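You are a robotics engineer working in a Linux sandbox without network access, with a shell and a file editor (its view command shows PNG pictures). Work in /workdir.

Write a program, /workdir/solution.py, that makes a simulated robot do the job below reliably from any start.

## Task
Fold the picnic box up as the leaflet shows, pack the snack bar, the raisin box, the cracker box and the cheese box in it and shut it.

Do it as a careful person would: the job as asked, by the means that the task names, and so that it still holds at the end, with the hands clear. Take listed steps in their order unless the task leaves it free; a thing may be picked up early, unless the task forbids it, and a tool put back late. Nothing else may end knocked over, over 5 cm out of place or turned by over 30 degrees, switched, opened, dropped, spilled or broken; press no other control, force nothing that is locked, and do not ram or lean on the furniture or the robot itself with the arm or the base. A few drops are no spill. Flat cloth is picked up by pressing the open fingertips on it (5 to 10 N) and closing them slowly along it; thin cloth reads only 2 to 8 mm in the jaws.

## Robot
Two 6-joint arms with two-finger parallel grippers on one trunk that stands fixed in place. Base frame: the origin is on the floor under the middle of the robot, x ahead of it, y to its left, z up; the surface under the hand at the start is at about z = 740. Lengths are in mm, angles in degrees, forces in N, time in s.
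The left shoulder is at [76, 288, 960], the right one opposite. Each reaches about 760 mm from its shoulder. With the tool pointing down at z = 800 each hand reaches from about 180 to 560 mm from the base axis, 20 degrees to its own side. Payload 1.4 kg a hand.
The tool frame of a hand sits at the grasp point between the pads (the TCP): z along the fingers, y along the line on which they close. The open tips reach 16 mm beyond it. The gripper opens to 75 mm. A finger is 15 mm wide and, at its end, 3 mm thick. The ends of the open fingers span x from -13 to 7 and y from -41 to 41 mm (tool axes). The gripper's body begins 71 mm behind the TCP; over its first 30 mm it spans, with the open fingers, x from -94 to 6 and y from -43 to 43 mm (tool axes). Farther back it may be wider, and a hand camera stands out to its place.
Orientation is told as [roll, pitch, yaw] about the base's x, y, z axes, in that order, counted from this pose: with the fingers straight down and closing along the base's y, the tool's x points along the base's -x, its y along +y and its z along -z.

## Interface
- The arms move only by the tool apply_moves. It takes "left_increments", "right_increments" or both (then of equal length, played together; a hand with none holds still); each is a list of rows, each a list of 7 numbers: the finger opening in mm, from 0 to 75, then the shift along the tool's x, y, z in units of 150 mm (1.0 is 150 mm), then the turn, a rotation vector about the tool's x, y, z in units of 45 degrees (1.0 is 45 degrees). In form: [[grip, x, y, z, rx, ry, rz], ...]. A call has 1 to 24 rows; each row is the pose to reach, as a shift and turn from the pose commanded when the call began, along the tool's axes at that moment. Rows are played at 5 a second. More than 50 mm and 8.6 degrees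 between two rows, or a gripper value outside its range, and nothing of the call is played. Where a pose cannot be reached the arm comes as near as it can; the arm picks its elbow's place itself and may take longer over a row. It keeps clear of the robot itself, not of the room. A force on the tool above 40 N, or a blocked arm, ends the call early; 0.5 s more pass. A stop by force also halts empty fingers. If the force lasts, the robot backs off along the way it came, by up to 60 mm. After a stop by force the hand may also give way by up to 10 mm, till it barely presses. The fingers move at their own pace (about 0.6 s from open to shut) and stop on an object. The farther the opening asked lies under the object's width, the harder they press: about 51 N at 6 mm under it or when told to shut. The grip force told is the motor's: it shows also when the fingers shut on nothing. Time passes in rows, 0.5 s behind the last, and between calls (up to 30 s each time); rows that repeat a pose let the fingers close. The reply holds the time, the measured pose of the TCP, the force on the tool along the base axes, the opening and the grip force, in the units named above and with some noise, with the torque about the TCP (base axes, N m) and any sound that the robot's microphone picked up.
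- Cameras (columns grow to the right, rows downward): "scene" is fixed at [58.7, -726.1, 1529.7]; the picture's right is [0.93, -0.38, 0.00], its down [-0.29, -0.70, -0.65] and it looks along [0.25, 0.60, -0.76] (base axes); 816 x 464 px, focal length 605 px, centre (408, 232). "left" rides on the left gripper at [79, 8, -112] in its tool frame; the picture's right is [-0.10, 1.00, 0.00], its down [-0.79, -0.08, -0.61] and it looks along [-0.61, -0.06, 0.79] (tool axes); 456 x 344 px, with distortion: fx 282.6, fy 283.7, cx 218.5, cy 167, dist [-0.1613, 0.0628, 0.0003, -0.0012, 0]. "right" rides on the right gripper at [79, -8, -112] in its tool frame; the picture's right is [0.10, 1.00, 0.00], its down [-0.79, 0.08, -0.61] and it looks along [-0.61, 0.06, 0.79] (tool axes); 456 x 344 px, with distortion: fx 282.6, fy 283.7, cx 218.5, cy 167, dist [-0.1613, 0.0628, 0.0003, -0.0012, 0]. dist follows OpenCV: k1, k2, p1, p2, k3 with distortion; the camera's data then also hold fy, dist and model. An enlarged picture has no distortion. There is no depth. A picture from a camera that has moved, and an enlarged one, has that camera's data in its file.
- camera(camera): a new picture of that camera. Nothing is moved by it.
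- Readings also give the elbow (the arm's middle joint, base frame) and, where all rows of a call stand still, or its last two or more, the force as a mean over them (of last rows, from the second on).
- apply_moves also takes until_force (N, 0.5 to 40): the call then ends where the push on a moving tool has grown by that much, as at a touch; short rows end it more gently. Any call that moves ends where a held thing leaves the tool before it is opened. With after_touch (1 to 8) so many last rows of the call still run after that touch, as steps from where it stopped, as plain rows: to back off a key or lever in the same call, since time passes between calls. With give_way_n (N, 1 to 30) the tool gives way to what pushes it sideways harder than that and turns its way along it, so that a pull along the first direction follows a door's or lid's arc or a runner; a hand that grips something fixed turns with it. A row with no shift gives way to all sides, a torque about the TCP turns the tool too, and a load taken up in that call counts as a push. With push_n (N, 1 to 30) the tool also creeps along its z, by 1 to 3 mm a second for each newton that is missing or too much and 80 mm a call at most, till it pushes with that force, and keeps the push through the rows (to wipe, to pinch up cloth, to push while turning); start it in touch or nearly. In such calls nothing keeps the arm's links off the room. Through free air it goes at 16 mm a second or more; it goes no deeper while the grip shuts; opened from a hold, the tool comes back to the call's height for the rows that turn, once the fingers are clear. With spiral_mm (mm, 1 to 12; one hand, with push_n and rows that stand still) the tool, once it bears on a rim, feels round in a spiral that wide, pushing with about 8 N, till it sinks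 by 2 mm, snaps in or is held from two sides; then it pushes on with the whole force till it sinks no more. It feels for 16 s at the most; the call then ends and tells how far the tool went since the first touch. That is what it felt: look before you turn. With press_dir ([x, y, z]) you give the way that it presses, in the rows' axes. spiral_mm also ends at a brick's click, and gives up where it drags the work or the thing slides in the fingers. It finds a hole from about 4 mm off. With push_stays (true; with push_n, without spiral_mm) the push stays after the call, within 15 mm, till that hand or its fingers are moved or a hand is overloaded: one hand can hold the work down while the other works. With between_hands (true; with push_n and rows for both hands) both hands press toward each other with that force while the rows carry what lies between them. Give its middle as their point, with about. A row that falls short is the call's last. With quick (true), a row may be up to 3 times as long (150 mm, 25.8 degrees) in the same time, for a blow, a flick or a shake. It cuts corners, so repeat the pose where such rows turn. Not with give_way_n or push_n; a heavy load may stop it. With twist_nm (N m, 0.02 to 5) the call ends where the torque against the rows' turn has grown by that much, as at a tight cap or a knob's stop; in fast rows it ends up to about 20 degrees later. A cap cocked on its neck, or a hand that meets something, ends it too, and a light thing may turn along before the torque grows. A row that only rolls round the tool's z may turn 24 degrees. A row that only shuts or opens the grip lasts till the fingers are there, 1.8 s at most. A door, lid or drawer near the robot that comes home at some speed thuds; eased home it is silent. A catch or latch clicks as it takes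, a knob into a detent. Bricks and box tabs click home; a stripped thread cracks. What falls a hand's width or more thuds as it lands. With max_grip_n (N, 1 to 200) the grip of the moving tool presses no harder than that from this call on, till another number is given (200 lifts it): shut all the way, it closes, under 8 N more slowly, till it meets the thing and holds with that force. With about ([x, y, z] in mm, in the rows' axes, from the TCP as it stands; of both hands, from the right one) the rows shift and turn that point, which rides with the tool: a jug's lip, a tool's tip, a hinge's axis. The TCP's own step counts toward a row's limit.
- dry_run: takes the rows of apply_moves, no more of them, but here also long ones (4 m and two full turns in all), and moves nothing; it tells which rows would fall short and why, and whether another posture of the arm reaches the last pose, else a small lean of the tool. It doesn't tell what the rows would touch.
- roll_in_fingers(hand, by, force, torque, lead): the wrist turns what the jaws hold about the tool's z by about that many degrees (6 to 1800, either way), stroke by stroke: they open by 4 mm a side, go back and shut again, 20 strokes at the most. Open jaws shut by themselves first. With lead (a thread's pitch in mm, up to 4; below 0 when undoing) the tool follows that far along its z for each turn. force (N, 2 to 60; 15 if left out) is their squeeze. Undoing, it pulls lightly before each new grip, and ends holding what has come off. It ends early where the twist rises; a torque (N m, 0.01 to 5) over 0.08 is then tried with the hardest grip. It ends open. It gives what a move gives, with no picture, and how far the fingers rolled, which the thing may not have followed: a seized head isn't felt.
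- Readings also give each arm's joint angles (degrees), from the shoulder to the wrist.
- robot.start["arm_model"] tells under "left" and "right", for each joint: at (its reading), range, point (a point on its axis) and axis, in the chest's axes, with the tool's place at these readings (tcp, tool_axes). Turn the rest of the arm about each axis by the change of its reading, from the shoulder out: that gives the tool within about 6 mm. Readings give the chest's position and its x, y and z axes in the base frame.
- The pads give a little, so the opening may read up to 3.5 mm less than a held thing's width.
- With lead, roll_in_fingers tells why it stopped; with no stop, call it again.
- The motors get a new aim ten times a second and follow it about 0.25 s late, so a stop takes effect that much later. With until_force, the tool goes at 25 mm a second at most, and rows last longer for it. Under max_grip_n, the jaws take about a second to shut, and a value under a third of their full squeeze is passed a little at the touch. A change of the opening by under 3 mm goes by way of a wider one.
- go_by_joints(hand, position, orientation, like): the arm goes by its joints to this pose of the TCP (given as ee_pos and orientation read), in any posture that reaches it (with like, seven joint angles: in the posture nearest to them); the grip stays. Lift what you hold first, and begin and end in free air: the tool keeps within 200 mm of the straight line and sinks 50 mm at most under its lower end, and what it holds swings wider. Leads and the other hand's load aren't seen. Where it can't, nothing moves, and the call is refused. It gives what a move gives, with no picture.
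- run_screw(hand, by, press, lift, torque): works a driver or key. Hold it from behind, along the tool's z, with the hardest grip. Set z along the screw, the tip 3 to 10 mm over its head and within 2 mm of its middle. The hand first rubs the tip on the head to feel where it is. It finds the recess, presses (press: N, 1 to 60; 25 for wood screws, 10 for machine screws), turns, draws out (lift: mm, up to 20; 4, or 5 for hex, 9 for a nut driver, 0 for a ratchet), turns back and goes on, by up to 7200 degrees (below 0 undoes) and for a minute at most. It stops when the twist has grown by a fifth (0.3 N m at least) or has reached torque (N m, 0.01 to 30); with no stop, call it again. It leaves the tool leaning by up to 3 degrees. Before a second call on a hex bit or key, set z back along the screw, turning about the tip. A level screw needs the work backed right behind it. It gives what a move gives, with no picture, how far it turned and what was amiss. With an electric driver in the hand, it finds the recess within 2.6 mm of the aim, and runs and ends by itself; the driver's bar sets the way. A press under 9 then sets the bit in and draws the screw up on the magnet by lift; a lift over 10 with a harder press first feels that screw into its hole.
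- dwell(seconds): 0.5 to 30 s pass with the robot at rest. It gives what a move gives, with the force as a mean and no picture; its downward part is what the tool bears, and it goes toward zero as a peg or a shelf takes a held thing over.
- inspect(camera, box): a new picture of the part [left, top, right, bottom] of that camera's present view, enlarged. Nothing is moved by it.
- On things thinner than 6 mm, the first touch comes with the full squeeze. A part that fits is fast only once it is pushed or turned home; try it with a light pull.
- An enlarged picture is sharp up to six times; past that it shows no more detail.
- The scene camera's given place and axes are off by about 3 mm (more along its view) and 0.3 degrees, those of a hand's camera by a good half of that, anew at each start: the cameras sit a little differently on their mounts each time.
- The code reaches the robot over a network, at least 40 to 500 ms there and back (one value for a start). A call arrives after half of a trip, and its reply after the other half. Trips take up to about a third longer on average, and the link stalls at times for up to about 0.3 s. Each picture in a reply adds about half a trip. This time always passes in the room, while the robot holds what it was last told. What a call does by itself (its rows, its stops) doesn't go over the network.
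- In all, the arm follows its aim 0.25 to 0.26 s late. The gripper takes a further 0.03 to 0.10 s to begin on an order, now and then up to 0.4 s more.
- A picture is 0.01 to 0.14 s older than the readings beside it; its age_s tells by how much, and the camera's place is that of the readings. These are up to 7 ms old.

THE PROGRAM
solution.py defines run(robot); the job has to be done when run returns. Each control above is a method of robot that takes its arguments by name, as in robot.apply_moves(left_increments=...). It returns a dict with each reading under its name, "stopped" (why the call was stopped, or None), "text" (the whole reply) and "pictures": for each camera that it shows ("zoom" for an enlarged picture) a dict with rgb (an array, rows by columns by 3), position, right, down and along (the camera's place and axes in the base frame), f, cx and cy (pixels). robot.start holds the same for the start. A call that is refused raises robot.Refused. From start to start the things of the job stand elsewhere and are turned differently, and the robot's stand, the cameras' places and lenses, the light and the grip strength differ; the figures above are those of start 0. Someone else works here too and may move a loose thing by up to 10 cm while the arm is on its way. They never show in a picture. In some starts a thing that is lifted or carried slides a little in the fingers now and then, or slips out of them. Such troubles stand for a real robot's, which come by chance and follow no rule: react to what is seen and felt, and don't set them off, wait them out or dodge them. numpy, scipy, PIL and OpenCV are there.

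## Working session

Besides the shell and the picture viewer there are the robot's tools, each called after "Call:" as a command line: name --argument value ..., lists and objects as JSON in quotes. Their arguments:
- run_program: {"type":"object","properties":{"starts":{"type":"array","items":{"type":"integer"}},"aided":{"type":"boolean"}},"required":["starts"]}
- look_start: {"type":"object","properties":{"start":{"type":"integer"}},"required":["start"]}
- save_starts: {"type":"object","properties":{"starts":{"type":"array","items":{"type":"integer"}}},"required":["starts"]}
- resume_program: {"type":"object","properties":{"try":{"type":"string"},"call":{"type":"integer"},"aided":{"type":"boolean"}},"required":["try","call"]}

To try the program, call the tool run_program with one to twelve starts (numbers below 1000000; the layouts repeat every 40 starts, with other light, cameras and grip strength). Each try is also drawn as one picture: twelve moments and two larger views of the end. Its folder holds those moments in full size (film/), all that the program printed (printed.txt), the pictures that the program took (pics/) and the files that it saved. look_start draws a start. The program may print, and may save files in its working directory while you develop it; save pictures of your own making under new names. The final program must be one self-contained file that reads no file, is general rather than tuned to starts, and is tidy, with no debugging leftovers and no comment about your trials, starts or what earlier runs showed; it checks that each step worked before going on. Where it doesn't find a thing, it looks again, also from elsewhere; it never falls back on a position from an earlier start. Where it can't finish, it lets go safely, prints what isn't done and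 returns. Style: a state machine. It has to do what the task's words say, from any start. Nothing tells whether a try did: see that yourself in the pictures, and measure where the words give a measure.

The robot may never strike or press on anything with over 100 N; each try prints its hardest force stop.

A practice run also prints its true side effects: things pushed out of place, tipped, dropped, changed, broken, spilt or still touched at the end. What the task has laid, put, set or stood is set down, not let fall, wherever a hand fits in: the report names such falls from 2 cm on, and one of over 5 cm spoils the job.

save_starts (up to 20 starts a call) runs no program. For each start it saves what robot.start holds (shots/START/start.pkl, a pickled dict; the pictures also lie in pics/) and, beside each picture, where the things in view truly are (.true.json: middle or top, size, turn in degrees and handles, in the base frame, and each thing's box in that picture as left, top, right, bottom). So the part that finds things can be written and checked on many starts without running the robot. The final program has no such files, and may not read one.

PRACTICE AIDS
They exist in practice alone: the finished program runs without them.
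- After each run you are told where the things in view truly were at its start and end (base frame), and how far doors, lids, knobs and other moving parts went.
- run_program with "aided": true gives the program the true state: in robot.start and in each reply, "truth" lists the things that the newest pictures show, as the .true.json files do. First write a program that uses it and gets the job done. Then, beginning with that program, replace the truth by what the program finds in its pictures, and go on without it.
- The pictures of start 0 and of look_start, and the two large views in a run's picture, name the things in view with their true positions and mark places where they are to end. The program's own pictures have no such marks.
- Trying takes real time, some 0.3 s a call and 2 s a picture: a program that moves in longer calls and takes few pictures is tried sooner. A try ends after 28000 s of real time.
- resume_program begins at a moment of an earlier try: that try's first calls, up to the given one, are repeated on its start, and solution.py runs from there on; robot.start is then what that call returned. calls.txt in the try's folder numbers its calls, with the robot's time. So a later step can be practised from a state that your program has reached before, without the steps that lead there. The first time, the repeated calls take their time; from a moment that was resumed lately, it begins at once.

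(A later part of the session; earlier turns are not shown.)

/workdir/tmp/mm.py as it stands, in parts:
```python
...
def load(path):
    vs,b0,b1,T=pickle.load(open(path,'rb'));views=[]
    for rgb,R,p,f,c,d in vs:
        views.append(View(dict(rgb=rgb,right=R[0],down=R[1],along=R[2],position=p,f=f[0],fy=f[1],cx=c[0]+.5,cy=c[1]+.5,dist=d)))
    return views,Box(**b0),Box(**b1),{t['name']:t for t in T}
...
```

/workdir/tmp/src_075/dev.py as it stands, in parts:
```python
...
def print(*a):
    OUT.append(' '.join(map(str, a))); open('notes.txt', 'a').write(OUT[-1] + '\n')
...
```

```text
truly, at the start (base frame, mm): picnic box middle [439.0, 131.0, 741.0], turned -55.0 degrees; snack bar middle [356.0, 459.0, 750.0], turned -15.0 degrees; picnic box inside top [442.0, 133.0, 743.0], turned -55.0 degrees; raisin box middle [415.0, 383.0, 768.0], turned -30.0 degrees; cracker box middle [458.0, -306.0, 768.0], turned 121.0 degrees; cheese box middle [543.0, -258.0, 765.0], turned -148.0 degrees; picnic box left outer wall middle [358.0, 245.0, 741.0], turned to 0.0 degrees (shut 90.0, open 0.0); picnic box left wall top middle [338.0, 274.0, 741.0], turned to 0.0 degrees (shut 90.0, open 0.0); picnic box left inner wall middle [319.0, 302.0, 741.0], turned to 0.0 degrees (shut 90.0, open 0.0); picnic box left front ear middle [282.0, 186.0, 741.0], turned to -0.0 degrees (shut 90.0, open 0.0); picnic box left back ear middle [441.0, 297.0, 741.0], turned to 0.0 degrees (shut 90.0, open 0.0); picnic box front wall middle [359.0, 75.0, 741.0], turned to 0.0 degrees (shut 90.0, open 0.0); picnic box back wall middle [519.0, 187.0, 741.0], turned to -0.0 degrees (shut 90.0, open 0.0); picnic box left lid wing middle [530.0, 342.0, 741.0], turned to 0.0 degrees (shut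 90.0, open 0.0); picnic box lid middle [598.0, 242.0, 741.0], turned to -0.0 degrees (shut 90.0, open 0.0); picnic box right outer wall middle [519.0, 16.0, 741.0], turned to 0.0 degrees (shut 90.0, open 0.0)
truly, at the end (base frame, mm): picnic box middle [412.0, 2.0, 741.0], turned -89.0 degrees; picnic box right front ear middle [375.0, -105.0, 774.0], turned to 89.5 degrees (shut 90.0, open 0.0); picnic box right wall top middle [414.0, -104.0, 804.0], turned to 92.7 degrees (shut 90.0, open 0.0); picnic box left wall top middle [409.0, 107.0, 804.0], turned to 93.5 degrees (shut 90.0, open 0.0); picnic box left front ear middle [370.0, 106.0, 774.0], turned to 89.6 degrees (shut 90.0, open 0.0); picnic box right outer wall middle [414.0, -107.0, 773.0], turned to 89.6 degrees (shut 90.0, open 0.0); picnic box left outer wall middle [409.0, 110.0, 773.0], turned to 89.6 degrees (shut 90.0, open 0.0); picnic box right inner wall middle [414.0, -100.0, 773.0], turned to 86.7 degrees (shut 90.0, open 0.0); picnic box right lid wing middle [414.0, -94.0, 779.0], turned to 92.2 degrees (shut 90.0, open 0.0); picnic box left lid wing middle [409.0, 98.0, 779.0], turned to 90.9 degrees (shut 90.0, open 0.0)
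truly, parts that move: picnic box left outer wall turns from 90 (shut) to 0 (open) degrees: 0 at the start, -0.2 to 90.4 on the way, 89.6 at the end; picnic box left wall top turns from 90 (shut) to 0 (open) degrees: 0 at the start, 0 to 98.5 on the way, 93.5 at the end; picnic box left inner wall turns from 90 (shut) to 0 (open) degrees: 0 at the start, 0 to 107.5 on the way, 85.8 at the end; picnic box left front ear turns from 90 (shut) to 0 (open) degrees: -0 at the start, -0 to 154.4 on the way, 89.6 at the end; picnic box left back ear turns from 90 (shut) to 0 (open) degrees: 0 at the start, -39.2 to 146.9 on the way, 89.6 at the end; picnic box front wall turns from 90 (shut) to 0 (open) degrees: 0 at the start, 0 to 126.8 on the way, 85.5 at the end; picnic box back wall turns from 90 (shut) to 0 (open) degrees: -0 at the start, -0 to 151.3 on the way, 91.2 at the end; picnic box left lid wing turns from 90 (shut) to 0 (open) degrees: 0 at the start, 0 to 158.7 on the way, 90.9 at the end
368 end tip [-103, -458, 142] d [5, 1, -2] a 0 F [3, -1, 0] H 0 | 412 2 1 RFE90 RT93 LT94 LFE90 RO90 LO90 RI87 LI86 RW92 LW91 RBE90

start 5015: the program ran to its end; ended at 810 s after 368 calls; force stops 0; side effects: none; picture: runs/077_start5015/film.png
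truly, at the start (base frame, mm): picnic box middle [344.0, -35.0, 741.0], turned -94.0 degrees; snack bar middle [590.0, 255.0, 750.0], turned -34.0 degrees; picnic box inside top [348.0, -36.0, 743.0], turned -94.0 degrees; raisin box middle [476.0, 378.0, 768.0], turned 111.0 degrees; cracker box middle [516.0, -281.0, 768.0], turned 100.0 degrees; cheese box middle [235.0, -326.0, 765.0], turned -81.0 degrees; picnic box right outer wall middle [333.0, -175.0, 741.0], turned to 0.0 degrees (shut 90.0, open 0.0); picnic box right wall top middle [331.0, -210.0, 741.0], turned to 0.0 degrees (shut 90.0, open 0.0); picnic box right back ear middle [430.0, -177.0, 741.0], turned to 0.0 degrees (shut 90.0, open 0.0); picnic box right inner wall middle [328.0, -244.0, 741.0], turned to 0.0 degrees (shut 90.0, open 0.0); picnic box right front ear middle [237.0, -162.0, 741.0], turned to -0.0 degrees (shut 90.0, open 0.0); picnic box back wall middle [442.0, -43.0, 741.0], turned to -0.0 degrees (shut 90.0, open 0.0); picnic box right lid wing middle [530.0, -170.0, 741.0], turned to 0.0 degrees (shut 90.0, open 0.0); picnic box front wall middle [246.0, -28.0, 741.0], turned to 0.0 degrees (shut 90.0, open 0.0); picnic box lid middle [538.0, -50.0, 741.0], turned to -0.0 degrees (shut 90.0, open 0.0); picnic box left outer wall middle [354.0, 104.0, 741.0], turned to 0.0 degrees (shut 90.0, open 0.0)
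truly, at the end (base frame, mm): picnic box middle [411.0, 2.0, 741.0], turned -90.0 degrees; picnic box left wall top middle [412.0, 107.0, 805.0], turned to 86.8 degrees (shut 90.0, open 0.0); picnic box right wall top middle [411.0, -103.0, 804.0], turned to 92.2 degrees (shut 90.0, open 0.0); picnic box left outer wall middle [412.0, 111.0, 773.0], turned to 89.6 degrees (shut 90.0, open 0.0); picnic box right outer wall middle [411.0, -106.0, 773.0], turned to 89.6 degrees (shut 90.0, open 0.0); picnic box left inner wall middle [412.0, 104.0, 774.0], turned to 92.5 degrees (shut 90.0, open 0.0); picnic box left lid wing middle [412.0, 99.0, 779.0], turned to 90.6 degrees (shut 90.0, open 0.0); picnic box right inner wall middle [411.0, -99.0, 773.0], turned to 87.1 degrees (shut 90.0, open 0.0); picnic box right lid wing middle [410.0, -94.0, 779.0], turned to 91.1 degrees (shut 90.0, open 0.0)
truly, parts that move: picnic box right outer wall turns from 90 (shut) to 0 (open) degrees: 0 at the start, -0.2 to 90.4 on the way, 89.6 at the end; picnic box right wall top turns from 90 (shut) to 0 (open) degrees: 0 at the start, 0 to 98.2 on the way, 92.2 at the end; picnic box right back ear turns from 90 (shut) to 0 (open) degrees: 0 at the start, -39 to 147.2 on the way, 89.6 at the end; picnic box right inner wall turns from 90 (shut) to 0 (open) degrees: 0 at the start, 0 to 110 on the way, 87.1 at the end; picnic box right front ear turns from 90 (shut) to 0 (open) degrees: -0 at the start, -0 to 151.3 on the way, 89.6 at the end; picnic box back wall turns from 90 (shut) to 0 (open) degrees: -0 at the start, -0 to 151.3 on the way, 91.2 at the end; picnic box right lid wing turns from 90 (shut) to 0 (open) degrees: 0 at the start, 0 to 159.5 on the way, 91.1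 at the end; picnic box front wall turns from 90 (shut) to 0 (open) degrees: 0 at the start, 0 to 126.1 on the way, 86.8 at the end
368 end tip [-97, -462, 144] d [1, 1, 0] a 0 F [1, 0, 0] H 0 | 411 2 0 LT87 LFE90 RT92 LO90 RFE90 RO90 LI92 LW91 RI87 RW91

start 5016: the program ran to its end; ended at 797 s after 397 calls; force stops 0; side effects: none; picture: runs/077_start5016/film.png
truly, at the start (base frame, mm): picnic box middle [441.0, -29.0, 741.0], turned -83.0 degrees; snack bar middle [507.0, 279.0, 750.0], turned -23.0 degrees; picnic box inside top [445.0, -28.0, 743.0], turned -83.0 degrees; raisin box middle [566.0, 200.0, 768.0], turned 122.0 degrees; cracker box middle [572.0, -292.0, 768.0], turned 125.0 degrees; cheese box middle [366.0, -306.0, 765.0], turned 180.0 degrees; picnic box right front ear middle [362.0, -175.0, 741.0], turned to -0.0 degrees (shut 90.0, open 0.0); picnic box front wall middle [344.0, -41.0, 741.0], turned to 0.0 degrees (shut 90.0, open 0.0); picnic box right outer wall middle [459.0, -168.0, 741.0], turned to 0.0 degrees (shut 90.0, open 0.0); picnic box right wall top middle [463.0, -202.0, 741.0], turned to 0.0 degrees (shut 90.0, open 0.0); picnic box right inner wall middle [467.0, -236.0, 741.0], turned to 0.0 degrees (shut 90.0, open 0.0); picnic box left front ear middle [329.0, 93.0, 741.0], turned to -0.0 degrees (shut 90.0, open 0.0); picnic box right back ear middle [554.0, -151.0, 741.0], turned to 0.0 degrees (shut 90.0, open 0.0); picnic box left inner wall middle [416.0, 179.0, 741.0], turned to 0.0 degrees (shut 90.0, open 0.0); picnic box back wall middle [539.0, -17.0, 741.0], turned to -0.0 degrees (shut 90.0, open 0.0); picnic box left outer wall middle [424.0, 110.0, 741.0], turned to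 0.0 degrees (shut 90.0, open 0.0)
truly, at the end (base frame, mm): picnic box middle [419.0, 9.0, 741.0], turned -86.0 degrees; picnic box left wall top middle [412.0, 113.0, 804.0], turned to 92.7 degrees (shut 90.0, open 0.0); picnic box left outer wall middle [411.0, 117.0, 773.0], turned to 89.6 degrees (shut 90.0, open 0.0); picnic box right front ear middle [389.0, -99.0, 774.0], turned to 89.6 degrees (shut 90.0, open 0.0); picnic box left lid wing middle [412.0, 105.0, 779.0], turned to 90.8 degrees (shut 90.0, open 0.0); picnic box right wall top middle [427.0, -96.0, 804.0], turned to 92.3 degrees (shut 90.0, open 0.0); picnic box right outer wall middle [428.0, -100.0, 773.0], turned to 89.6 degrees (shut 90.0, open 0.0); picnic box right inner wall middle [427.0, -93.0, 773.0], turned to 87.0 degrees (shut 90.0, open 0.0); picnic box right lid wing middle [426.0, -88.0, 779.0], turned to 90.6 degrees (shut 90.0, open 0.0)
truly, parts that move: picnic box right front ear turns from 90 (shut) to 0 (open) degrees: -0 at the start, -22.7 to 151.9 on the way, 89.6 at the end; picnic box front wall turns from 90 (shut) to 0 (open) degrees: 0 at the start, 0 to 126.8 on the way, 86.2 at the end; picnic box right outer wall turns from 90 (shut) to 0 (open) degrees: 0 at the start, -0.1 to 90.4 on the way, 89.6 at the end; picnic box right wall top turns from 90 (shut) to 0 (open) degrees: 0 at the start, 0 to 98.1 on the way, 92.3 at the end; picnic box right inner wall turns from 90 (shut) to 0 (open) degrees: 0 at the start, -0.1 to 108.7 on the way, 87 at the end; picnic box left front ear turns from 90 (shut) to 0 (open) degrees: -0 at the start, -0 to 152.1 on the way, 89.6 at the end; picnic box right back ear turns from 90 (shut) to 0 (open) degrees: 0 at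 the start, -43 to 150.6 on the way, 89.6 at the end; picnic box left inner wall turns from 90 (shut) to 0 (open) degrees: 0 at the start, 0 to 111.9 on the way, 86.6 at the end
Trying to pack the snacks: a move was cut short, stopped in row 7 (left hand): the held thing left the tool; the commanded pose is now the measured one.
397 end tip [-133, -457, 146] d [2, -1, 2] a 0 F [5, -2, 0] H 0 | 419 9 4 LT93 LFE90 LO90 LI87 RFE90 LW91 RT92 RO90 RI87 RW91

start 5017: the program ran to its end; ended at 775 s after 365 calls; force stops 0; side effects: none; picture: runs/077_start5017/film.png
truly, at the start (base frame, mm): picnic box middle [337.0, -74.0, 741.0], turned -115.0 degrees; snack bar middle [432.0, 254.0, 750.0], turned 62.0 degrees; picnic box inside top [341.0, -75.0, 743.0], turned -115.0 degrees; raisin box middle [571.0, 125.0, 768.0], turned 44.0 degrees; cracker box middle [531.0, -368.0, 768.0], turned 110.0 degrees; cheese box middle [363.0, -401.0, 765.0], turned 133.0 degrees; picnic box left front ear middle [306.0, 89.0, 741.0], turned to -0.0 degrees (shut 90.0, open 0.0); picnic box right wall top middle [264.0, -232.0, 741.0], turned to 0.0 degrees (shut 90.0, open 0.0); picnic box right inner wall middle [249.0, -263.0, 741.0], turned to 0.0 degrees (shut 90.0, open 0.0); picnic box right outer wall middle [278.0, -201.0, 741.0], turned to 0.0 degrees (shut 90.0, open 0.0); picnic box right back ear middle [368.0, -237.0, 741.0], turned to 0.0 degrees (shut 90.0, open 0.0); picnic box left outer wall middle [396.0, 54.0, 741.0], turned to 0.0 degrees (shut 90.0, open 0.0); picnic box left wall top middle [410.0, 85.0, 741.0], turned to 0.0 degrees (shut 90.0, open 0.0); picnic box left inner wall middle [425.0, 116.0, 741.0], turned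 to 0.0 degrees (shut 90.0, open 0.0); picnic box right front ear middle [193.0, -155.0, 741.0], turned to -0.0 degrees (shut 90.0, open 0.0); picnic box front wall middle [248.0, -33.0, 741.0], turned to 0.0 degrees (shut 90.0, open 0.0)
truly, at the end (base frame, mm): picnic box middle [411.0, 0.0, 741.0], turned -89.0 degrees; picnic box left wall top middle [409.0, 105.0, 804.0], turned to 93.5 degrees (shut 90.0, open 0.0); picnic box right wall top middle [414.0, -105.0, 804.0], turned to 92.1 degrees (shut 90.0, open 0.0); picnic box left front ear middle [370.0, 104.0, 774.0], turned to 89.6 degrees (shut 90.0, open 0.0); picnic box left outer wall middle [408.0, 108.0, 773.0], turned to 89.6 degrees (shut 90.0, open 0.0); picnic box right outer wall middle [414.0, -109.0, 773.0], turned to 89.6 degrees (shut 90.0, open 0.0); picnic box right inner wall middle [414.0, -101.0, 773.0], turned to 87.2 degrees (shut 90.0, open 0.0); picnic box left lid wing middle [408.0, 97.0, 779.0], turned to 90.0 degrees (shut 90.0, open 0.0); picnic box right lid wing middle [413.0, -97.0, 779.0], turned to 90.8 degrees (shut 90.0, open 0.0)
truly, parts that move: picnic box left front ear turns from 90 (shut) to 0 (open) degrees: -0 at the start, -22.9 to 155.7 on the way, 89.6 at the end; picnic box right wall top turns from 90 (shut) to 0 (open) degrees: 0 at the start, 0 to 98.1 on the way, 92.1 at the end; picnic box right inner wall turns from 90 (shut) to 0 (open) degrees: 0 at the start, 0 to 110.8 on the way, 87.2 at the end; picnic box right outer wall turns from 90 (shut) to 0 (open) degrees: 0 at the start, -0.1 to 90.4 on the way, 89.6 at the end; picnic box right back ear turns from 90 (shut) to 0 (open) degrees: 0 at the start, -39 to 149.8 on the way, 89.6 at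 the end; picnic box left outer wall turns from 90 (shut) to 0 (open) degrees: 0 at the start, -0.6 to 90.4 on the way, 89.6 at the end; picnic box left wall top turns from 90 (shut) to 0 (open) degrees: 0 at the start, 0 to 98.3 on the way, 93.5 at the end; picnic box left inner wall turns from 90 (shut) to 0 (open) degrees: 0 at the start, -0.2 to 107.6 on the way, 85.9 at the end
365 end tip [-102, -456, 144] d [1, 2, 0] a 0 F [3, -1, 0] H 0 | 411 0 1 LT94 RT92 RFE90 LFE90 LO90 RO90 LI86 RI87 LW90 RW91 LBE90

start 5018: the program ran to its end; ended at 874 s after 378 calls; force stops 0; side effects: none; picture: runs/077_start5018/film.png
truly, at the start (base frame, mm): picnic box middle [419.0, 0.0, 741.0], turned -98.0 degrees; snack bar middle [451.0, 364.0, 750.0], turned 50.0 degrees; picnic box inside top [423.0, 0.0, 743.0], turned -98.0 degrees; raisin box middle [295.0, 215.0, 768.0], turned 164.0 degrees; cracker box middle [252.0, -293.0, 768.0], turned 170.0 degrees; cheese box middle [387.0, -369.0, 765.0], turned 30.0 degrees; picnic box right front ear middle [305.0, -120.0, 741.0], turned to -0.0 degrees (shut 90.0, open 0.0); picnic box left front ear middle [342.0, 147.0, 741.0], turned to -0.0 degrees (shut 90.0, open 0.0); picnic box left wall top middle [443.0, 174.0, 741.0], turned to 0.0 degrees (shut 90.0, open 0.0); picnic box left outer wall middle [438.0, 139.0, 741.0], turned to 0.0 degrees (shut 90.0, open 0.0); picnic box right outer wall middle [400.0, -138.0, 741.0], turned to 0.0 degrees (shut 90.0, open 0.0); picnic box left inner wall middle [448.0, 208.0, 741.0], turned to 0.0 degrees (shut 90.0, open 0.0); picnic box right wall top middle [396.0, -173.0, 741.0], turned to 0.0 degrees (shut 90.0, open 0.0); picnic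 box right inner wall middle [391.0, -207.0, 741.0], turned to 0.0 degrees (shut 90.0, open 0.0); picnic box front wall middle [323.0, 14.0, 741.0], turned to 0.0 degrees (shut 90.0, open 0.0); picnic box left back ear middle [534.0, 121.0, 741.0], turned to 0.0 degrees (shut 90.0, open 0.0)
truly, at the end (base frame, mm): picnic box middle [411.0, -5.0, 741.0], turned -92.0 degrees; picnic box right wall top middle [408.0, -110.0, 805.0], turned to 84.8 degrees (shut 90.0, open 0.0); picnic box right front ear middle [369.0, -109.0, 773.0], turned to 89.6 degrees (shut 90.0, open 0.0); picnic box left wall top middle [414.0, 100.0, 805.0], turned to 89.7 degrees (shut 90.0, open 0.0); picnic box right outer wall middle [407.0, -113.0, 773.0], turned to 89.6 degrees (shut 90.0, open 0.0); picnic box left outer wall middle [414.0, 104.0, 773.0], turned to 89.6 degrees (shut 90.0, open 0.0); picnic box right inner wall middle [408.0, -106.0, 774.0], turned to 94.5 degrees (shut 90.0, open 0.0); picnic box left lid wing middle [413.0, 91.0, 779.0], turned to 92.1 degrees (shut 90.0, open 0.0)
truly, parts that move: picnic box right front ear turns from 90 (shut) to 0 (open) degrees: -0 at the start, -0 to 147.5 on the way, 89.6 at the end; picnic box left front ear turns from 90 (shut) to 0 (open) degrees: -0 at the start, -22.5 to 156 on the way, 89.6 at the end; picnic box left wall top turns from 90 (shut) to 0 (open) degrees: 0 at the start, 0 to 98.2 on the way, 89.7 at the end; picnic box left outer wall turns from 90 (shut) to 0 (open) degrees: 0 at the start, -0.6 to 90.4 on the way, 89.6 at the end; picnic box right outer wall turns from 90 (shut) to 0 (open) degrees: 0 at the start, -0.1 to 90.4 on the way, 89.6 at the end; picnic box left inner wall turns from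 90 (shut) to 0 (open) degrees: 0 at the start, -0.1 to 109.5 on the way, 89.7 at the end; picnic box right wall top turns from 90 (shut) to 0 (open) degrees: 0 at the start, 0 to 94.3 on the way, 84.8 at the end; picnic box right inner wall turns from 90 (shut) to 0 (open) degrees: 0 at the start, 0 to 112.2 on the way, 94.5 at the end
378 end tip [-88, -460, 146] d [0, 3, 2] a 0 F [3, -1, 0] H 1 | 411 -5 -2 RT85 RFE90 LT90 LFE90 RO90 LO90 RI94 RW91 LI90 RBE90 LW92

start 5019: the program ran to its end; ended at 774 s after 380 calls; force stops 0; side effects: none; picture: runs/077_start5019/film.png
truly, at the start (base frame, mm): picnic box middle [330.0, 83.0, 741.0], turned -106.0 degrees; snack bar middle [499.0, 468.0, 750.0], turned 54.0 degrees; picnic box inside top [334.0, 82.0, 743.0], turned -106.0 degrees; raisin box middle [481.0, 379.0, 768.0], turned 10.0 degrees; cracker box middle [356.0, -305.0, 768.0], turned 102.0 degrees; cheese box middle [565.0, -156.0, 765.0], turned -35.0 degrees; picnic box right outer wall middle [291.0, -51.0, 741.0], turned to 0.0 degrees (shut 90.0, open 0.0); picnic box right wall top middle [281.0, -85.0, 741.0], turned to 0.0 degrees (shut 90.0, open 0.0); picnic box right inner wall middle [272.0, -118.0, 741.0], turned to 0.0 degrees (shut 90.0, open 0.0); picnic box right front ear middle [200.0, -20.0, 741.0], turned to -0.0 degrees (shut 90.0, open 0.0); picnic box right back ear middle [385.0, -73.0, 741.0], turned to 0.0 degrees (shut 90.0, open 0.0); picnic box front wall middle [236.0, 110.0, 741.0], turned to 0.0 degrees (shut 90.0, open 0.0); picnic box back wall middle [424.0, 56.0, 741.0], turned to -0.0 degrees (shut 90.0, open 0.0); picnic box right lid wing middle [485.0, -87.0, 741.0], turned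 to 0.0 degrees (shut 90.0, open 0.0); picnic box lid middle [517.0, 30.0, 741.0], turned to -0.0 degrees (shut 90.0, open 0.0); picnic box left outer wall middle [368.0, 218.0, 741.0], turned to 0.0 degrees (shut 90.0, open 0.0)
truly, at the end (base frame, mm): picnic box middle [399.0, 10.0, 741.0], turned -89.0 degrees; picnic box left wall top middle [398.0, 116.0, 804.0], turned to 92.9 degrees (shut 90.0, open 0.0); picnic box left front ear middle [359.0, 115.0, 774.0], turned to 89.6 degrees (shut 90.0, open 0.0); picnic box left outer wall middle [398.0, 119.0, 773.0], turned to 89.6 degrees (shut 90.0, open 0.0); picnic box left inner wall middle [398.0, 112.0, 773.0], turned to 86.5 degrees (shut 90.0, open 0.0); picnic box left lid wing middle [397.0, 107.0, 779.0], turned to 91.1 degrees (shut 90.0, open 0.0); picnic box right wall top middle [401.0, -95.0, 804.0], turned to 91.8 degrees (shut 90.0, open 0.0); picnic box right outer wall middle [401.0, -98.0, 773.0], turned to 89.6 degrees (shut 90.0, open 0.0); picnic box right inner wall middle [401.0, -91.0, 773.0], turned to 87.5 degrees (shut 90.0, open 0.0); picnic box right lid wing middle [400.0, -87.0, 779.0], turned to 89.6 degrees (shut 90.0, open 0.0)
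truly, parts that move: picnic box right outer wall turns from 90 (shut) to 0 (open) degrees: 0 at the start, -0.4 to 90.4 on the way, 89.6 at the end; picnic box right wall top turns from 90 (shut) to 0 (open) degrees: 0 at the start, 0 to 98.2 on the way, 91.8 at the end; picnic box right inner wall turns from 90 (shut) to 0 (open) degrees: 0 at the start, 0 to 108.2 on the way, 87.5 at the end; picnic box right front ear turns from 90 (shut) to 0 (open) degrees: -0 at the start, -0 to 156.9 on the way, 89.6 at the end; picnic box right back ear turns from 90 (shut) to 0 (open) degrees: 0 at the start, -39.1 to 143.7 on the way, 89.6 at the end; picnic box front wall turns from 90 (shut) to 0 (open) degrees: 0 at the start, 0 to 126.3 on the way, 86.4 at the end; picnic box back wall turns from 90 (shut) to 0 (open) degrees: -0 at the start, -0 to 151.3 on the way, 91.2 at the end; picnic box right lid wing turns from 90 (shut) to 0 (open) degrees: 0 at the start, 0 to 157.6 on the way, 89.6 at the end
Trying to move the snacks out of the way: the cheese box is not where it was.
380 end tip [-90, -471, 142] d [1, -1, -2] a 0 F [0, 0, 0] H 0 | 399 10 1 LT93 LFE90 LO90 LI86 LW91 LBE90 RT92 RFE90 RO90 RI88
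```

```bash
cd /workdir; for d in runs/077_start*; do echo "$d $(grep -c Trying $d/notes.txt) $(tail -2 $d/notes.txt | head -1) $(grep ' measure ' $d/notes.txt | tail -1 | sed 's/.*est/est/' | cut -c1-150)"; done; grep -B4 -A22 "Trying" runs/077_start5013/notes.txt | cut -c1-180; grep -B5 -A14 "Trying" runs/077_start5016/notes.txt | cut -c1-160;  grep -B4 -A7 "Trying" runs/077_start5019/notes.txt | cut -c1-160
```

```text
runs/077_start5000 0 The box is folded, packed and shut. est 418.0 -1.4 2.8 {'li': 87, 'tu': 90} mis 0.0 | 422 0 3 LT93 RT93 RFE90 LFE90 LO90 LW92 RO90 LI86 RW90 RI86 li91 fr87
runs/077_start5003 0 The box is folded, packed and shut. est 392.0 -5.3 3.8 {'li': 87, 'tu': 87} mis 0.0 | 389 -8 4 LT93 RT92 LFE90 RFE90 LO90 LW92 LI87 RO90 RW90 RI88
runs/077_start5009 0 The box is folded, packed and shut. est 429.0 48.9 7.4 {'li': 86, 'tu': 86} mis 0.0 | 438 47 7 LT92 RT92 RFE90 LO90 RO90 LFE90 LW89 RW93 RI87 LI87
runs/077_start5011 0 The box is folded, packed and shut. est 424.4 6.9 4.9 {'li': 87, 'tu': 80} mis 0.0 | 425 7 5 LT92 RT92 RFE90 RO90 LO90 LFE90 RW90 RI88 LW92 LI88 li92 fr86 tu88
runs/077_start5012 0 The box is folded, packed and shut. est 405.9 4.2 -0.3 {'li': 87, 'tu': 90} mis 0.0 | 410 2 0 RT92 LT94 RFE90 LFE90 RO90 LO90 RW90 LW92 RI87 LI86
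runs/077_start5013 1 The box is folded, packed and shut. est 397.2 -6.0 5.9 {'li': 87, 'tu': 98} mis 0.0 | 403 -6 6 LT92 RT92 LO90 LW90 LI87 RO90 RW90 RI87 li91 fr89
runs/077_start5014 0 The box is folded, packed and shut. est 408.9 1.2 1.2 {'li': 87, 'tu': 85} mis 0.0 | 412 2 1 LT94 RT93 RFE90 LFE90 LO90 LW91 RO90 LI86 RW92 RI87 RBE90
runs/077_start5015 0 The box is folded, packed and shut. est 411.6 3.0 -0.3 {'li': 87, 'tu': 90} mis 0.0 | 411 2 0 RT92 LT87 LFE90 RFE90 RO90 LO90 RW91 LW91 RI87 LI92
runs/077_start5016 1 The box is folded, packed and shut. est 410.9 6.1 4.4 {'li': 86, 'tu': 89} mis 0.0 | 419 9 4 LT93 RT92 RFE90 LFE90 LO90 LW91 RO90 LI87 RW91 RI87
runs/077_start5017 0 The box is folded, packed and shut. est 402.8 0.5 1.4 {'li': 87, 'tu': 90} mis 0.0 | 411 0 1 RT92 LT94 RFE90 LFE90 RO90 LO90 RW91 LW90 RI87 LI86 LBE90
runs/077_start5018 0 The box is folded, packed and shut. est 411.5 0.3 -1.6 {'li': 87, 'tu': 90} mis 0.0 | 411 -5 -2 RT85 LT90 LFE90 RFE90 RO90 RW91 LO90 RI94 LW92 LI90 RBE90
runs/077_start5019 1 The box is folded, packed and shut. est 398.1 11.2 0.5 {'li': 86, 'tu': 90} mis 0.0 | 399 10 1 LT93 RT92 LFE90 RFE90 LO90 LW91 RO90 LI86 RW90 RI88
352 measure 234 est 399.8 -2.5 0.3 {'li': 37, 'tu': 54} mis 0.0 | 405 -3 0 LW90 RW91 RT92 LT92 RFE90 LFE90 RO90 LO90 RI87 LI87
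== shut_lid 352 t 767.4
354 felt tip [-74, 3, 47] d [-1, -2, -6] a 1 F [-5, -1, 0] H 0 | 398 -4 4 ba91 fr91 li35 LBE90 RFE90 LI87 LT92 LO90 LFE90 LW90
354 trouble tip [-74, 3, 47] d [-1, -2, -6] a 1 F [-5, -1, 0] H 0 | 398 -4 4 ba91 fr91 li35 LBE90 RFE90 LI87 LT92 LO90 LFE90 LW90
Trying to shut the lid: the front wall is not felt where it was seen.
== recover 354 t 777.2
363 measure 452 est 397.2 -3.9 4.3 {'li': 37, 'tu': 51} mis 0.001 | 402 -5 4 LW90 RW90 LT92 RT92 RFE90 LO90 RO90 LI87 RI87 tu52
== shut_lid 363 t 792.3
365 felt tip [-66, 4, 55] d [7, -2, 2] a 1 F [-3, -2, 0] H 0 | 404 -5 5 fr91 ba91 li34 RFE90 LW90 tu52 LT92 LI87 RT92 RI87
368 tuck 0 [1.4, -0.2, -0.4] [-0.4, -0.0, 0.1] 401.5 tip [-23, 0, 176] d [-2, 0, 0] a 0 F [3, 2, 0] H 0 | 401 -6 5 tu52 ba91 li35 LW90 LT92 LI87 RW90 LO90 RT92 RI87
369 tuck 1 [-3.9, -0.2, -1.7] [0.7, 0.1, 0.6] 401.6 tip [-49, 0, 147] d [-4, 0, -2] a 0 F [3, 3, 1] H 0 | 401 -6 5 tu54 ba91 li51 LW90 LT92 RW90 LI87 LO90 fr91 RT92
370 tuck 2 [-1.4, -1.1, -1.0] [1.2, 0.2, 0.9] 401.3 tip [-49, -1, 126] d [-2, -1, -1] a 0 F [0, 2, 1] H 0 | 401 -6 5 tu76 ba91 li57 fr91 RW90 LW90 LT92 LI87 LO90 RT92
371 tuck 3 [-1.5, -1.4, 1.2] [1.6, 0.4, 0.6] 400.8 tip [-42, -1, 117] d [-2, -1, 1] a 0 F [-3, 1, 3] H 0 | 401 -6 5 tu93 ba91 li58 fr91 RW90 LW90 LT92 LI87 RT92 LO90
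372 tuck 4 [-4.6, -1.3, -0.7] [3.0, 0.6, 0.8] 401.5 tip [-40, -1, 107] d [-4, -1, -1] a 1 F [-7, -1, 3] H 0 | 402 -6 5 tu102 ba91 li63 fr91 RW90 RT92 LW90 LT92 LI87 LO90
373 tuck 5 [-1.7, -1.6, 1.5] [3.5, 0.8, 0.4] 402.4 tip [-35, -2, 104] d [-1, -2, 2] a 0 F [-4, -1, 3] H 0 | 403 -6 6 tu114 ba91 li64 fr91 RW90 RT92 LW90 LT92 LI87 RFE90
374 tuck 6 [-0.2, -1.6, 0.8] [3.5, 1.0, 0.1] 402.9 tip [-37, -2, 94] d [0, -2, 1] a 0 F [-2, 2, 1] H 0 | 404 -6 6 tu116 ba91 li70 fr91 RW90 RT92 LW90 RFE90 LT92 LI87
375 tuck 7 [1.3, -1.5, 0.9] [3.1, 1.1, -0.2] 403.5 tip [-42, -2, 85] d [2, -2, 1] a 0 F [-1, 1, 2] H 0 | 405 -6 6 tu112 ba91 li75 fr91 RW90 RT92 RFE90 LW90 RI87 LT92
376 free tip [-57, -3, 80] d [0, -3, -4] a 1 F [-4, -2, 2] H 0 | 403 -6 6 ba91 tu95 li84 fr90 RW90 RT92 RFE90 LW90 RI87 LT92
378 shut tip [-58, -3, 65] d [0, -3, 0] a 0 F [-2, -2, 23] H 0 | 403 -6 6 ba91 fr89 tu89 li91 RFE90 RW90 RT92 RI87 LW90 RO90
383 measure 386 est 397.2 -6.0 5.9 {'li': 87, 'tu': 98} mis 0.0 | 403 -6 6 LT92 RT92 LO90 LW90 LI87 RO90 RW90 RI87 li91 fr89
The box is folded, packed and shut.
384 end tip [-129, -444, 144] d [2, -1, 0] a 0 F [-5, 2, -1] H 0 | 403 -6 6 RT92 LT92 RO90 LO90 RI87 RW90 LI87 LW90
255 close snac 504 462 (-8 -2 0) | 413 8 2 RT93 RFE90 RO90 RI86 RBE90 fr87 ba86
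258 picked snack bar (180, 8, np.float64(0.0)) 33.4 tip [116, 455, 27] d [0, 1, -2] a 0 F [3, 1, -2] H 0 | 413 8 2 RT93 RFE90 RO90 RI86 RBE90 fr87 ba86
259 measure 143 est 405.4 3.6 2.4 {} mis 0.003 | 413 8 2 RT93 RFE90 RO90 RI86 RBE90 fr87 ba86
   ! 260 stopped in row 7 (left hand): the held thing left the tool; the commanded pose is now the 
260 trouble tip [99, 339, 124] d [0, 0, 0] a 0 F [-2, 0, 0] H 0 | 413 8 2 RT93 RFE90 RO90 RI86 RBE90 LBE90 LT94 LO90
Trying to pack the snacks: a move was cut short, stopped in row 7 (left hand): the held thing left the tool; the commanded pose is now the measured one.
== recover 260 t 522.7
263 placed 0.0 tip [120, 455, 4] d [-1, 1, 2] a 0 F [1, 0, 1] H -1 | 413 8 2 RT93 RFE90 RO90 RI86 RBE90 fr87 ba86
272 measure 564 est 406.2 5.2 2.3 {'li': 0} mis 0.016 | 413 8 2 RT93 RFE90 RO90 LT94 RI86 LFE90 RBE90 LO90
== pack 272 t 539.6
278 scan 1 snac 503 446 (-8 1 0) | 413 8 2 LT94 RT93
278 pack snack bar 17.6 (180, 8, np.float64(0.0)) tip [51, 458, 298] d [-2, 1, 1] a 0 F [-5, -2, -2] H -3 | 413 8 2 LT94 RT93
281 close snac 502 444 (-9 -1 0) | 413 8 2 RT93 RO90 fr87 ba86 LI86
284 picked snack bar (180, 8, np.float64(0.0)) 33.4 tip [117, 437, 27] d [0, 1, -3] a 0 F [0, 0, -3] H 0 | 413 8 2 RT93 RO90 fr87 ba86 LI86
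285 measure 146 est 405.4 3.9 2.5 {} mis 0.003 | 413 8 2 RT93 RO90 fr87 ba86 LBE90 LT94 LI86
287 placed 33.4 tip [-25, -5, 9] d [2, -2, 3] a 0 F [0, 0, 3] H 0 | 413 8 2 fr87 ba86 LI86 LFE90 RO90 LT94 RT93 LBE90
== pack 289 t 573.5
289 pack raisin box 4.0 (200, 40, np.float64(6.3)) tip [-26, -4, 114] d [1, -1, -2] a 0 F [-2, 0, -1] H 0 | 410 8 2 fr87 LT94 RT93 ba86 LI86 LFE90 RO90 LBE90
292 close rais 357 460 (-7 0 3) | 410 8 2 RT93 RO90 fr87 ba86 LFE90 LT94 LI86
295 picked raisin box (200, 40, np.float64(6.3)) 18.6 tip [-28, 459, 51] d [-1, 0, -1] a 0 F [1, 1, -3] H 0 | 410 8 2 RT93 RO90 fr87 ba86 LFE90 LT94 LI86 LBE90
== clear_table 60 t 92.8
60 park cheese box 16.9 (270, 20, np.float64(0.0)) [500.0, -460.0, -15.0] tip [61, 414, 59] d [-1, 1, -1] a 0 F [-3, -1, 0] H 0 | 330 83 -16 
62 close chee 566 -155 (1 1 1) | 330 83 -16 
62 trouble tip [284, -166, 78] d [-1, 2, 1] a 0 F [6, 1, 0] H -1 | 330 83 -16 
Trying to move the snacks out of the way: the cheese box is not where it was.
== recover 62 t 95.9
71 measure 586 est 329.6 83.9 -16.0 {} mis 0.0 | 330 83 -16 
== clear_table 71 t 108.7
71 park cheese box 18.0 (180, 35, np.float64(0.0)) [500.0, -460.0, 15.0] tip [8, -182, 142] d [0, -1, 3] a 0 F [-4, -1, -1] H 0 | 330 83 -16 
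73 close chee 567 -158 (2 -2 -1) | 330 83 -16 
76 picked cheese box (180, 35, np.float64(0.0)) 19.6 tip [302, -170, 43] d [0, 0, -2] a 0 F [0, 0, -2] H 0 | 330 83 -16 
79 placed 19.6 tip [323, -473, 17] d [2, -1, -1] a 0 F [-3, 3, 5] H 0 | 330 83 -16 
```

```bash
cd /workdir && for d in runs/077_start*; do echo "${d#runs/077_start} $(grep -E ' (lowering|felt|tuck 7|free|shut) ' $d/notes.txt | sed -E 's/^[0-9]+ ([a-z]+).*\|(.*)/\1 \2/' | awk '{s=$1":"; for(i=5;i<=NF;i++) if($i~/^(fr|li|tu)[0-9]/) s=s" "$i; printf "%s | ",s}')"; done; python3 - <<'E'
import pickle
for k in (5016,5014):
    L=pickle.load(open(f'/workdir/runs/077_start{k}/log.pkl','rb'))
    print(k,[(n,r['left_opening'],r['left_finger_force']) for n,name,r,q in L if 25<r.get('left_opening',0)<36 and r.get('left_finger_force',0)>2 and r['left_ee_pos'][2]<900][:14])
E
```

```text
5000 lowering: tu52 li60 fr88 | felt: fr88 li33 tu52 | tuck: tu106 li74 fr88 | free: tu95 li83 fr87 | shut: fr87 tu89 li91 | 
5003 lowering: tu55 li59 fr85 | felt: fr85 li32 tu52 | tuck: tu104 li72 fr85 | free: tu95 li82 fr85 | shut: tu89 fr85 li91 | 
5009 lowering: tu54 li61 fr87 | felt: fr87 li34 tu52 | tuck: tu103 li73 fr87 | free: tu94 li85 fr86 | shut: fr86 tu89 li91 | 
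5011 lowering: tu53 li61 fr87 | felt: fr87 li34 tu53 | tuck: tu104 li73 fr87 | free: tu97 li79 fr86 | shut: tu88 fr86 li92 | 
5012 lowering: tu52 li60 fr87 | felt: fr87 li33 tu52 | tuck: tu104 li72 fr87 | free: tu94 li83 fr86 | shut: fr86 tu89 li91 | 
5013 lowering: li64 fr87 | felt: fr91 li35 | Trying: | felt: fr91 li34 tu52 | tuck: tu112 li75 fr91 | free: tu95 li84 fr90 | shut: fr89 tu89 li91 | 
5014 lowering: tu51 li62 fr88 | felt: fr88 li34 tu51 | tuck: tu106 li72 fr87 | free: tu95 li82 fr86 | shut: tu89 fr86 li91 | 
5015 lowering: tu51 li62 fr87 | felt: fr87 li34 tu51 | tuck: tu108 li73 fr87 | free: tu94 li84 fr87 | shut: tu89 fr87 li91 | 
5016 lowering: tu53 li60 fr87 | felt: fr87 li33 tu52 | tuck: tu103 li73 fr87 | free: tu94 li84 fr86 | shut: fr86 tu89 li91 | 
5017 lowering: tu51 li60 fr87 | felt: fr87 li33 tu51 | tuck: tu105 li72 fr87 | free: tu95 li83 fr86 | shut: fr86 tu89 li91 | 
5018 lowering: tu54 li58 fr87 | felt: fr88 li32 tu52 | tuck: tu104 li72 fr88 | free: tu96 li82 fr87 | shut: fr87 tu89 li91 | 
5019 lowering: tu52 li58 fr87 | felt: fr87 li32 tu52 | tuck: tu106 li73 fr87 | free: tu94 li84 fr86 | shut: fr86 tu89 li91 | 
5016 [(50, 33.1, 6.6), (51, 33.1, 6.3), (52, 33.1, 6.3), (53, 33.4, 6.4), (238, 32.2, 2.7), (257, 33.4, 6.8), (258, 33.4, 6.3), (283, 33.4, 6.9), (284, 33.4, 7.2), (286, 33.4, 6.2), (287, 33.4, 6.8)]
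5014 [(235, 31.9, 2.1), (236, 31.9, 2.1), (254, 33.3, 8.1), (255, 33.3, 8.0), (257, 33.3, 8.1), (258, 33.3, 8.4)]
```

```bash
cd /workdir && for d in runs/077_start* runs/071_start* runs/070_start*; do echo "${d#runs/} $(grep -E '^== (right_side|left_side|pack)|click' $d/notes.txt | sed -E 's/^== ([a-z]+).*/\1/; s/ *! //' | uniq | tr '\n' ';')"; done | cut -c1-130; for k in 5018 5015 5012; do grep " tab \|click\|squeezed" runs/077_start$k/notes.txt | cut -c1-100; echo; done
```

```text
077_start5000 right;213 click, click;left;244 click, click;pack;
077_start5003 right;220 click, click;left;252 click, click;pack;
077_start5009 right;211 click, click;left;242 click, click;pack;
077_start5011 right;213 click, click;left;248 click, click;pack;
077_start5012 right;207 click, click;left;238 click, click;pack;
077_start5013 right;213 click, click;left;244 click, click;pack;
077_start5014 right;208 click, click;left;239 click, click;pack;
077_start5015 right;206 click, click;left;239 click, click;pack;
077_start5016 right;211 click, click;left;242 click, click;pack;
077_start5017 right;207 click, click;left;238 click, click;pack;
077_start5018 right;215 click, click;left;246 click, click;pack;
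077_start5019 right;220 click, click;left;252 click, click;pack;
071_start62 right;214 click, click;left;245 click, click;pack;
071_start63 right;199 click, click;left;230 click, click;pack;
071_start66 right;208 click, click;left;241 click, click;pack;
071_start67 right;215 click, click;left;246 click, click;pack;
071_start72 right;208 click, click;left;240 click, click;pack;
071_start73 right;213 click, click;left;244 click, click;pack;
071_start74 right;206 click, click;left;237 click, click;pack;
071_start75 right;221 click, click;left;252 click, click;pack;
071_start76 right;226 click, click;left;257 click, click;pack;
071_start77 right;210 click, click;left;250 click, click;pack;
071_start78 right;207 click, click;left;238 click, click;pack;
071_start79 right;207 click, click;left;239 click, click;pack;
070_start60 right;197 click, click;left;230 click, click;pack;
070_start62 right;207 click, click;left;
070_start63 right;
070_start65 right;192 click, click;left;223 click, click;pack;
070_start66 
070_start67 
070_start68 right;196 click, click;left;227 click, click;pack;
070_start69 right;195 click, click;left;228 click, click;pack;
070_start70 right;221 click, click;left;252 click, click;pack;
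070_start71 right;199 click, click;left;234 click, click;left;pack;
070_start72 right;218 click, click;left;252 click, click;pack;
070_start73 right;270 click, click;left;301 click, click;pack;
211 tab 89.0 94.3 64.6 [78.4  5.1] open 32.0 0.5 [0, 0, 3]
212 squeezed -105.1 tip [-26, -105, 19] d [2, 0, 1] a 0 F [3, 4, 1] H 20 | 402 -11 -2 RFE90 RI112 RO
212 tab 90.1 67.9 112.2 [101.9   3.4] open 8.3 55.8 [3, 4, 1]
213 tab 90.3 75.4 104.9 [101.9   2.5] open 8.8 29.8 [-2, 0, 1]
214 tab 90.4 75.8 104.5 [101.8   2.4] open 8.6 56.2 [0, 0, 0]
   ! 215 click, click
215 tab 90.3 80.3 100.1 [101.8   1.9] open 9.1 19.3 [0, 0, 0]
218 tab 90.4 85.2 94.1 [100.5   1.3] open 4.2 0.5 [0, 0, 27]
244 tab 89.0 98.1 58.3 [75.9  5.7] open 32.2 0.8 [4, -3, 0]
245 squeezed 105.8 tip [-26, 106, 16] d [2, 0, -2] a 0 F [1, -2, 0] H 14 | 403 -13 -3 tilt 1 LFE90 L
245 tab 90.0 70.6 109.5 [101.8   3.1] open 8.3 56.2 [1, -2, 0]
   ! 246 click, click
246 tab 90.3 80.0 100.4 [101.8   2. ] open 9.1 19.9 [4, -3, 0]
249 tab 90.4 89.9 89.4 [100.5   0.8] open 3.9 0.2 [-2, 1, 30]

204 tab 89.0 98.2 57.7 [75.4  6. ] open 31.6 1.0 [1, 1, 0]
205 squeezed -102.3 tip [-27, -102, 19] d [1, 3, 1] a 0 F [2, 4, 2] H 15 | 402 1 -1 RFE90 RO90 RI110
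205 tab 90.0 70.1 110.0 [101.8   3.1] open 8.4 50.2 [2, 4, 2]
   ! 206 click, click
206 tab 90.3 79.7 100.7 [101.9   2. ] open 9.0 19.6 [-2, -1, 0]
209 tab 90.4 94.0 86.4 [101.8   0.3] open 4.1 0.1 [0, 0, 26]
237 tab 89.0 98.3 58.4 [76.2  5.6] open 31.9 0.4 [-2, 0, 3]
238 squeezed 105.5 tip [-27, 106, 15] d [1, 0, -3] a 0 F [2, 0, 1] H 15 | 405 -3 -2 LFE90 LO90 LI110
238 tab 90.0 70.1 110.0 [101.8   3.1] open 8.4 49.7 [2, 0, 1]
   ! 239 click, click
239 tab 90.3 79.8 100.5 [101.7   2. ] open 9.0 21.8 [-3, 0, 0]
242 tab 90.4 86.9 92.4 [100.5   1.1] open 4.1 0.3 [0, 0, 28]

205 tab 89.0 98.2 57.1 [74.8  6.2] open 32.1 0.6 [-3, -2, 3]
206 squeezed -100.9 tip [-26, -101, 19] d [2, 4, 1] a 1 F [0, 2, 0] H 14 | 407 2 -1 RFE90 RO90 RI110
206 tab 89.9 70.5 109.6 [101.8   3.1] open 8.6 55.3 [0, 2, 0]
   ! 207 click, click
207 tab 89.7 80.7 99.6 [101.7   1.9] open 9.2 7.6 [1, 3, -6]
210 tab 90.4 94.1 86.3 [101.8   0.3] open 4.6 0.2 [0, -1, 25]
236 tab 89.0 98.2 57.2 [74.9  6.2] open 31.9 0.5 [-2, 1, 2]
237 squeezed 104.7 tip [-27, 105, 18] d [1, -1, 0] a 0 F [1, -1, 0] H 17 | 407 -4 -2 LFE90 LO90 LI10
237 tab 90.0 72.4 107.8 [101.8   2.9] open 8.4 55.9 [1, -1, 0]
   ! 238 click, click
238 tab 90.2 79.5 100.8 [101.7   2. ] open 9.2 8.1 [5, -4, -4]
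241 tab 89.9 94.7 85.7 [101.8   0.2] open 4.4 0.5 [0, 0, 27]
```

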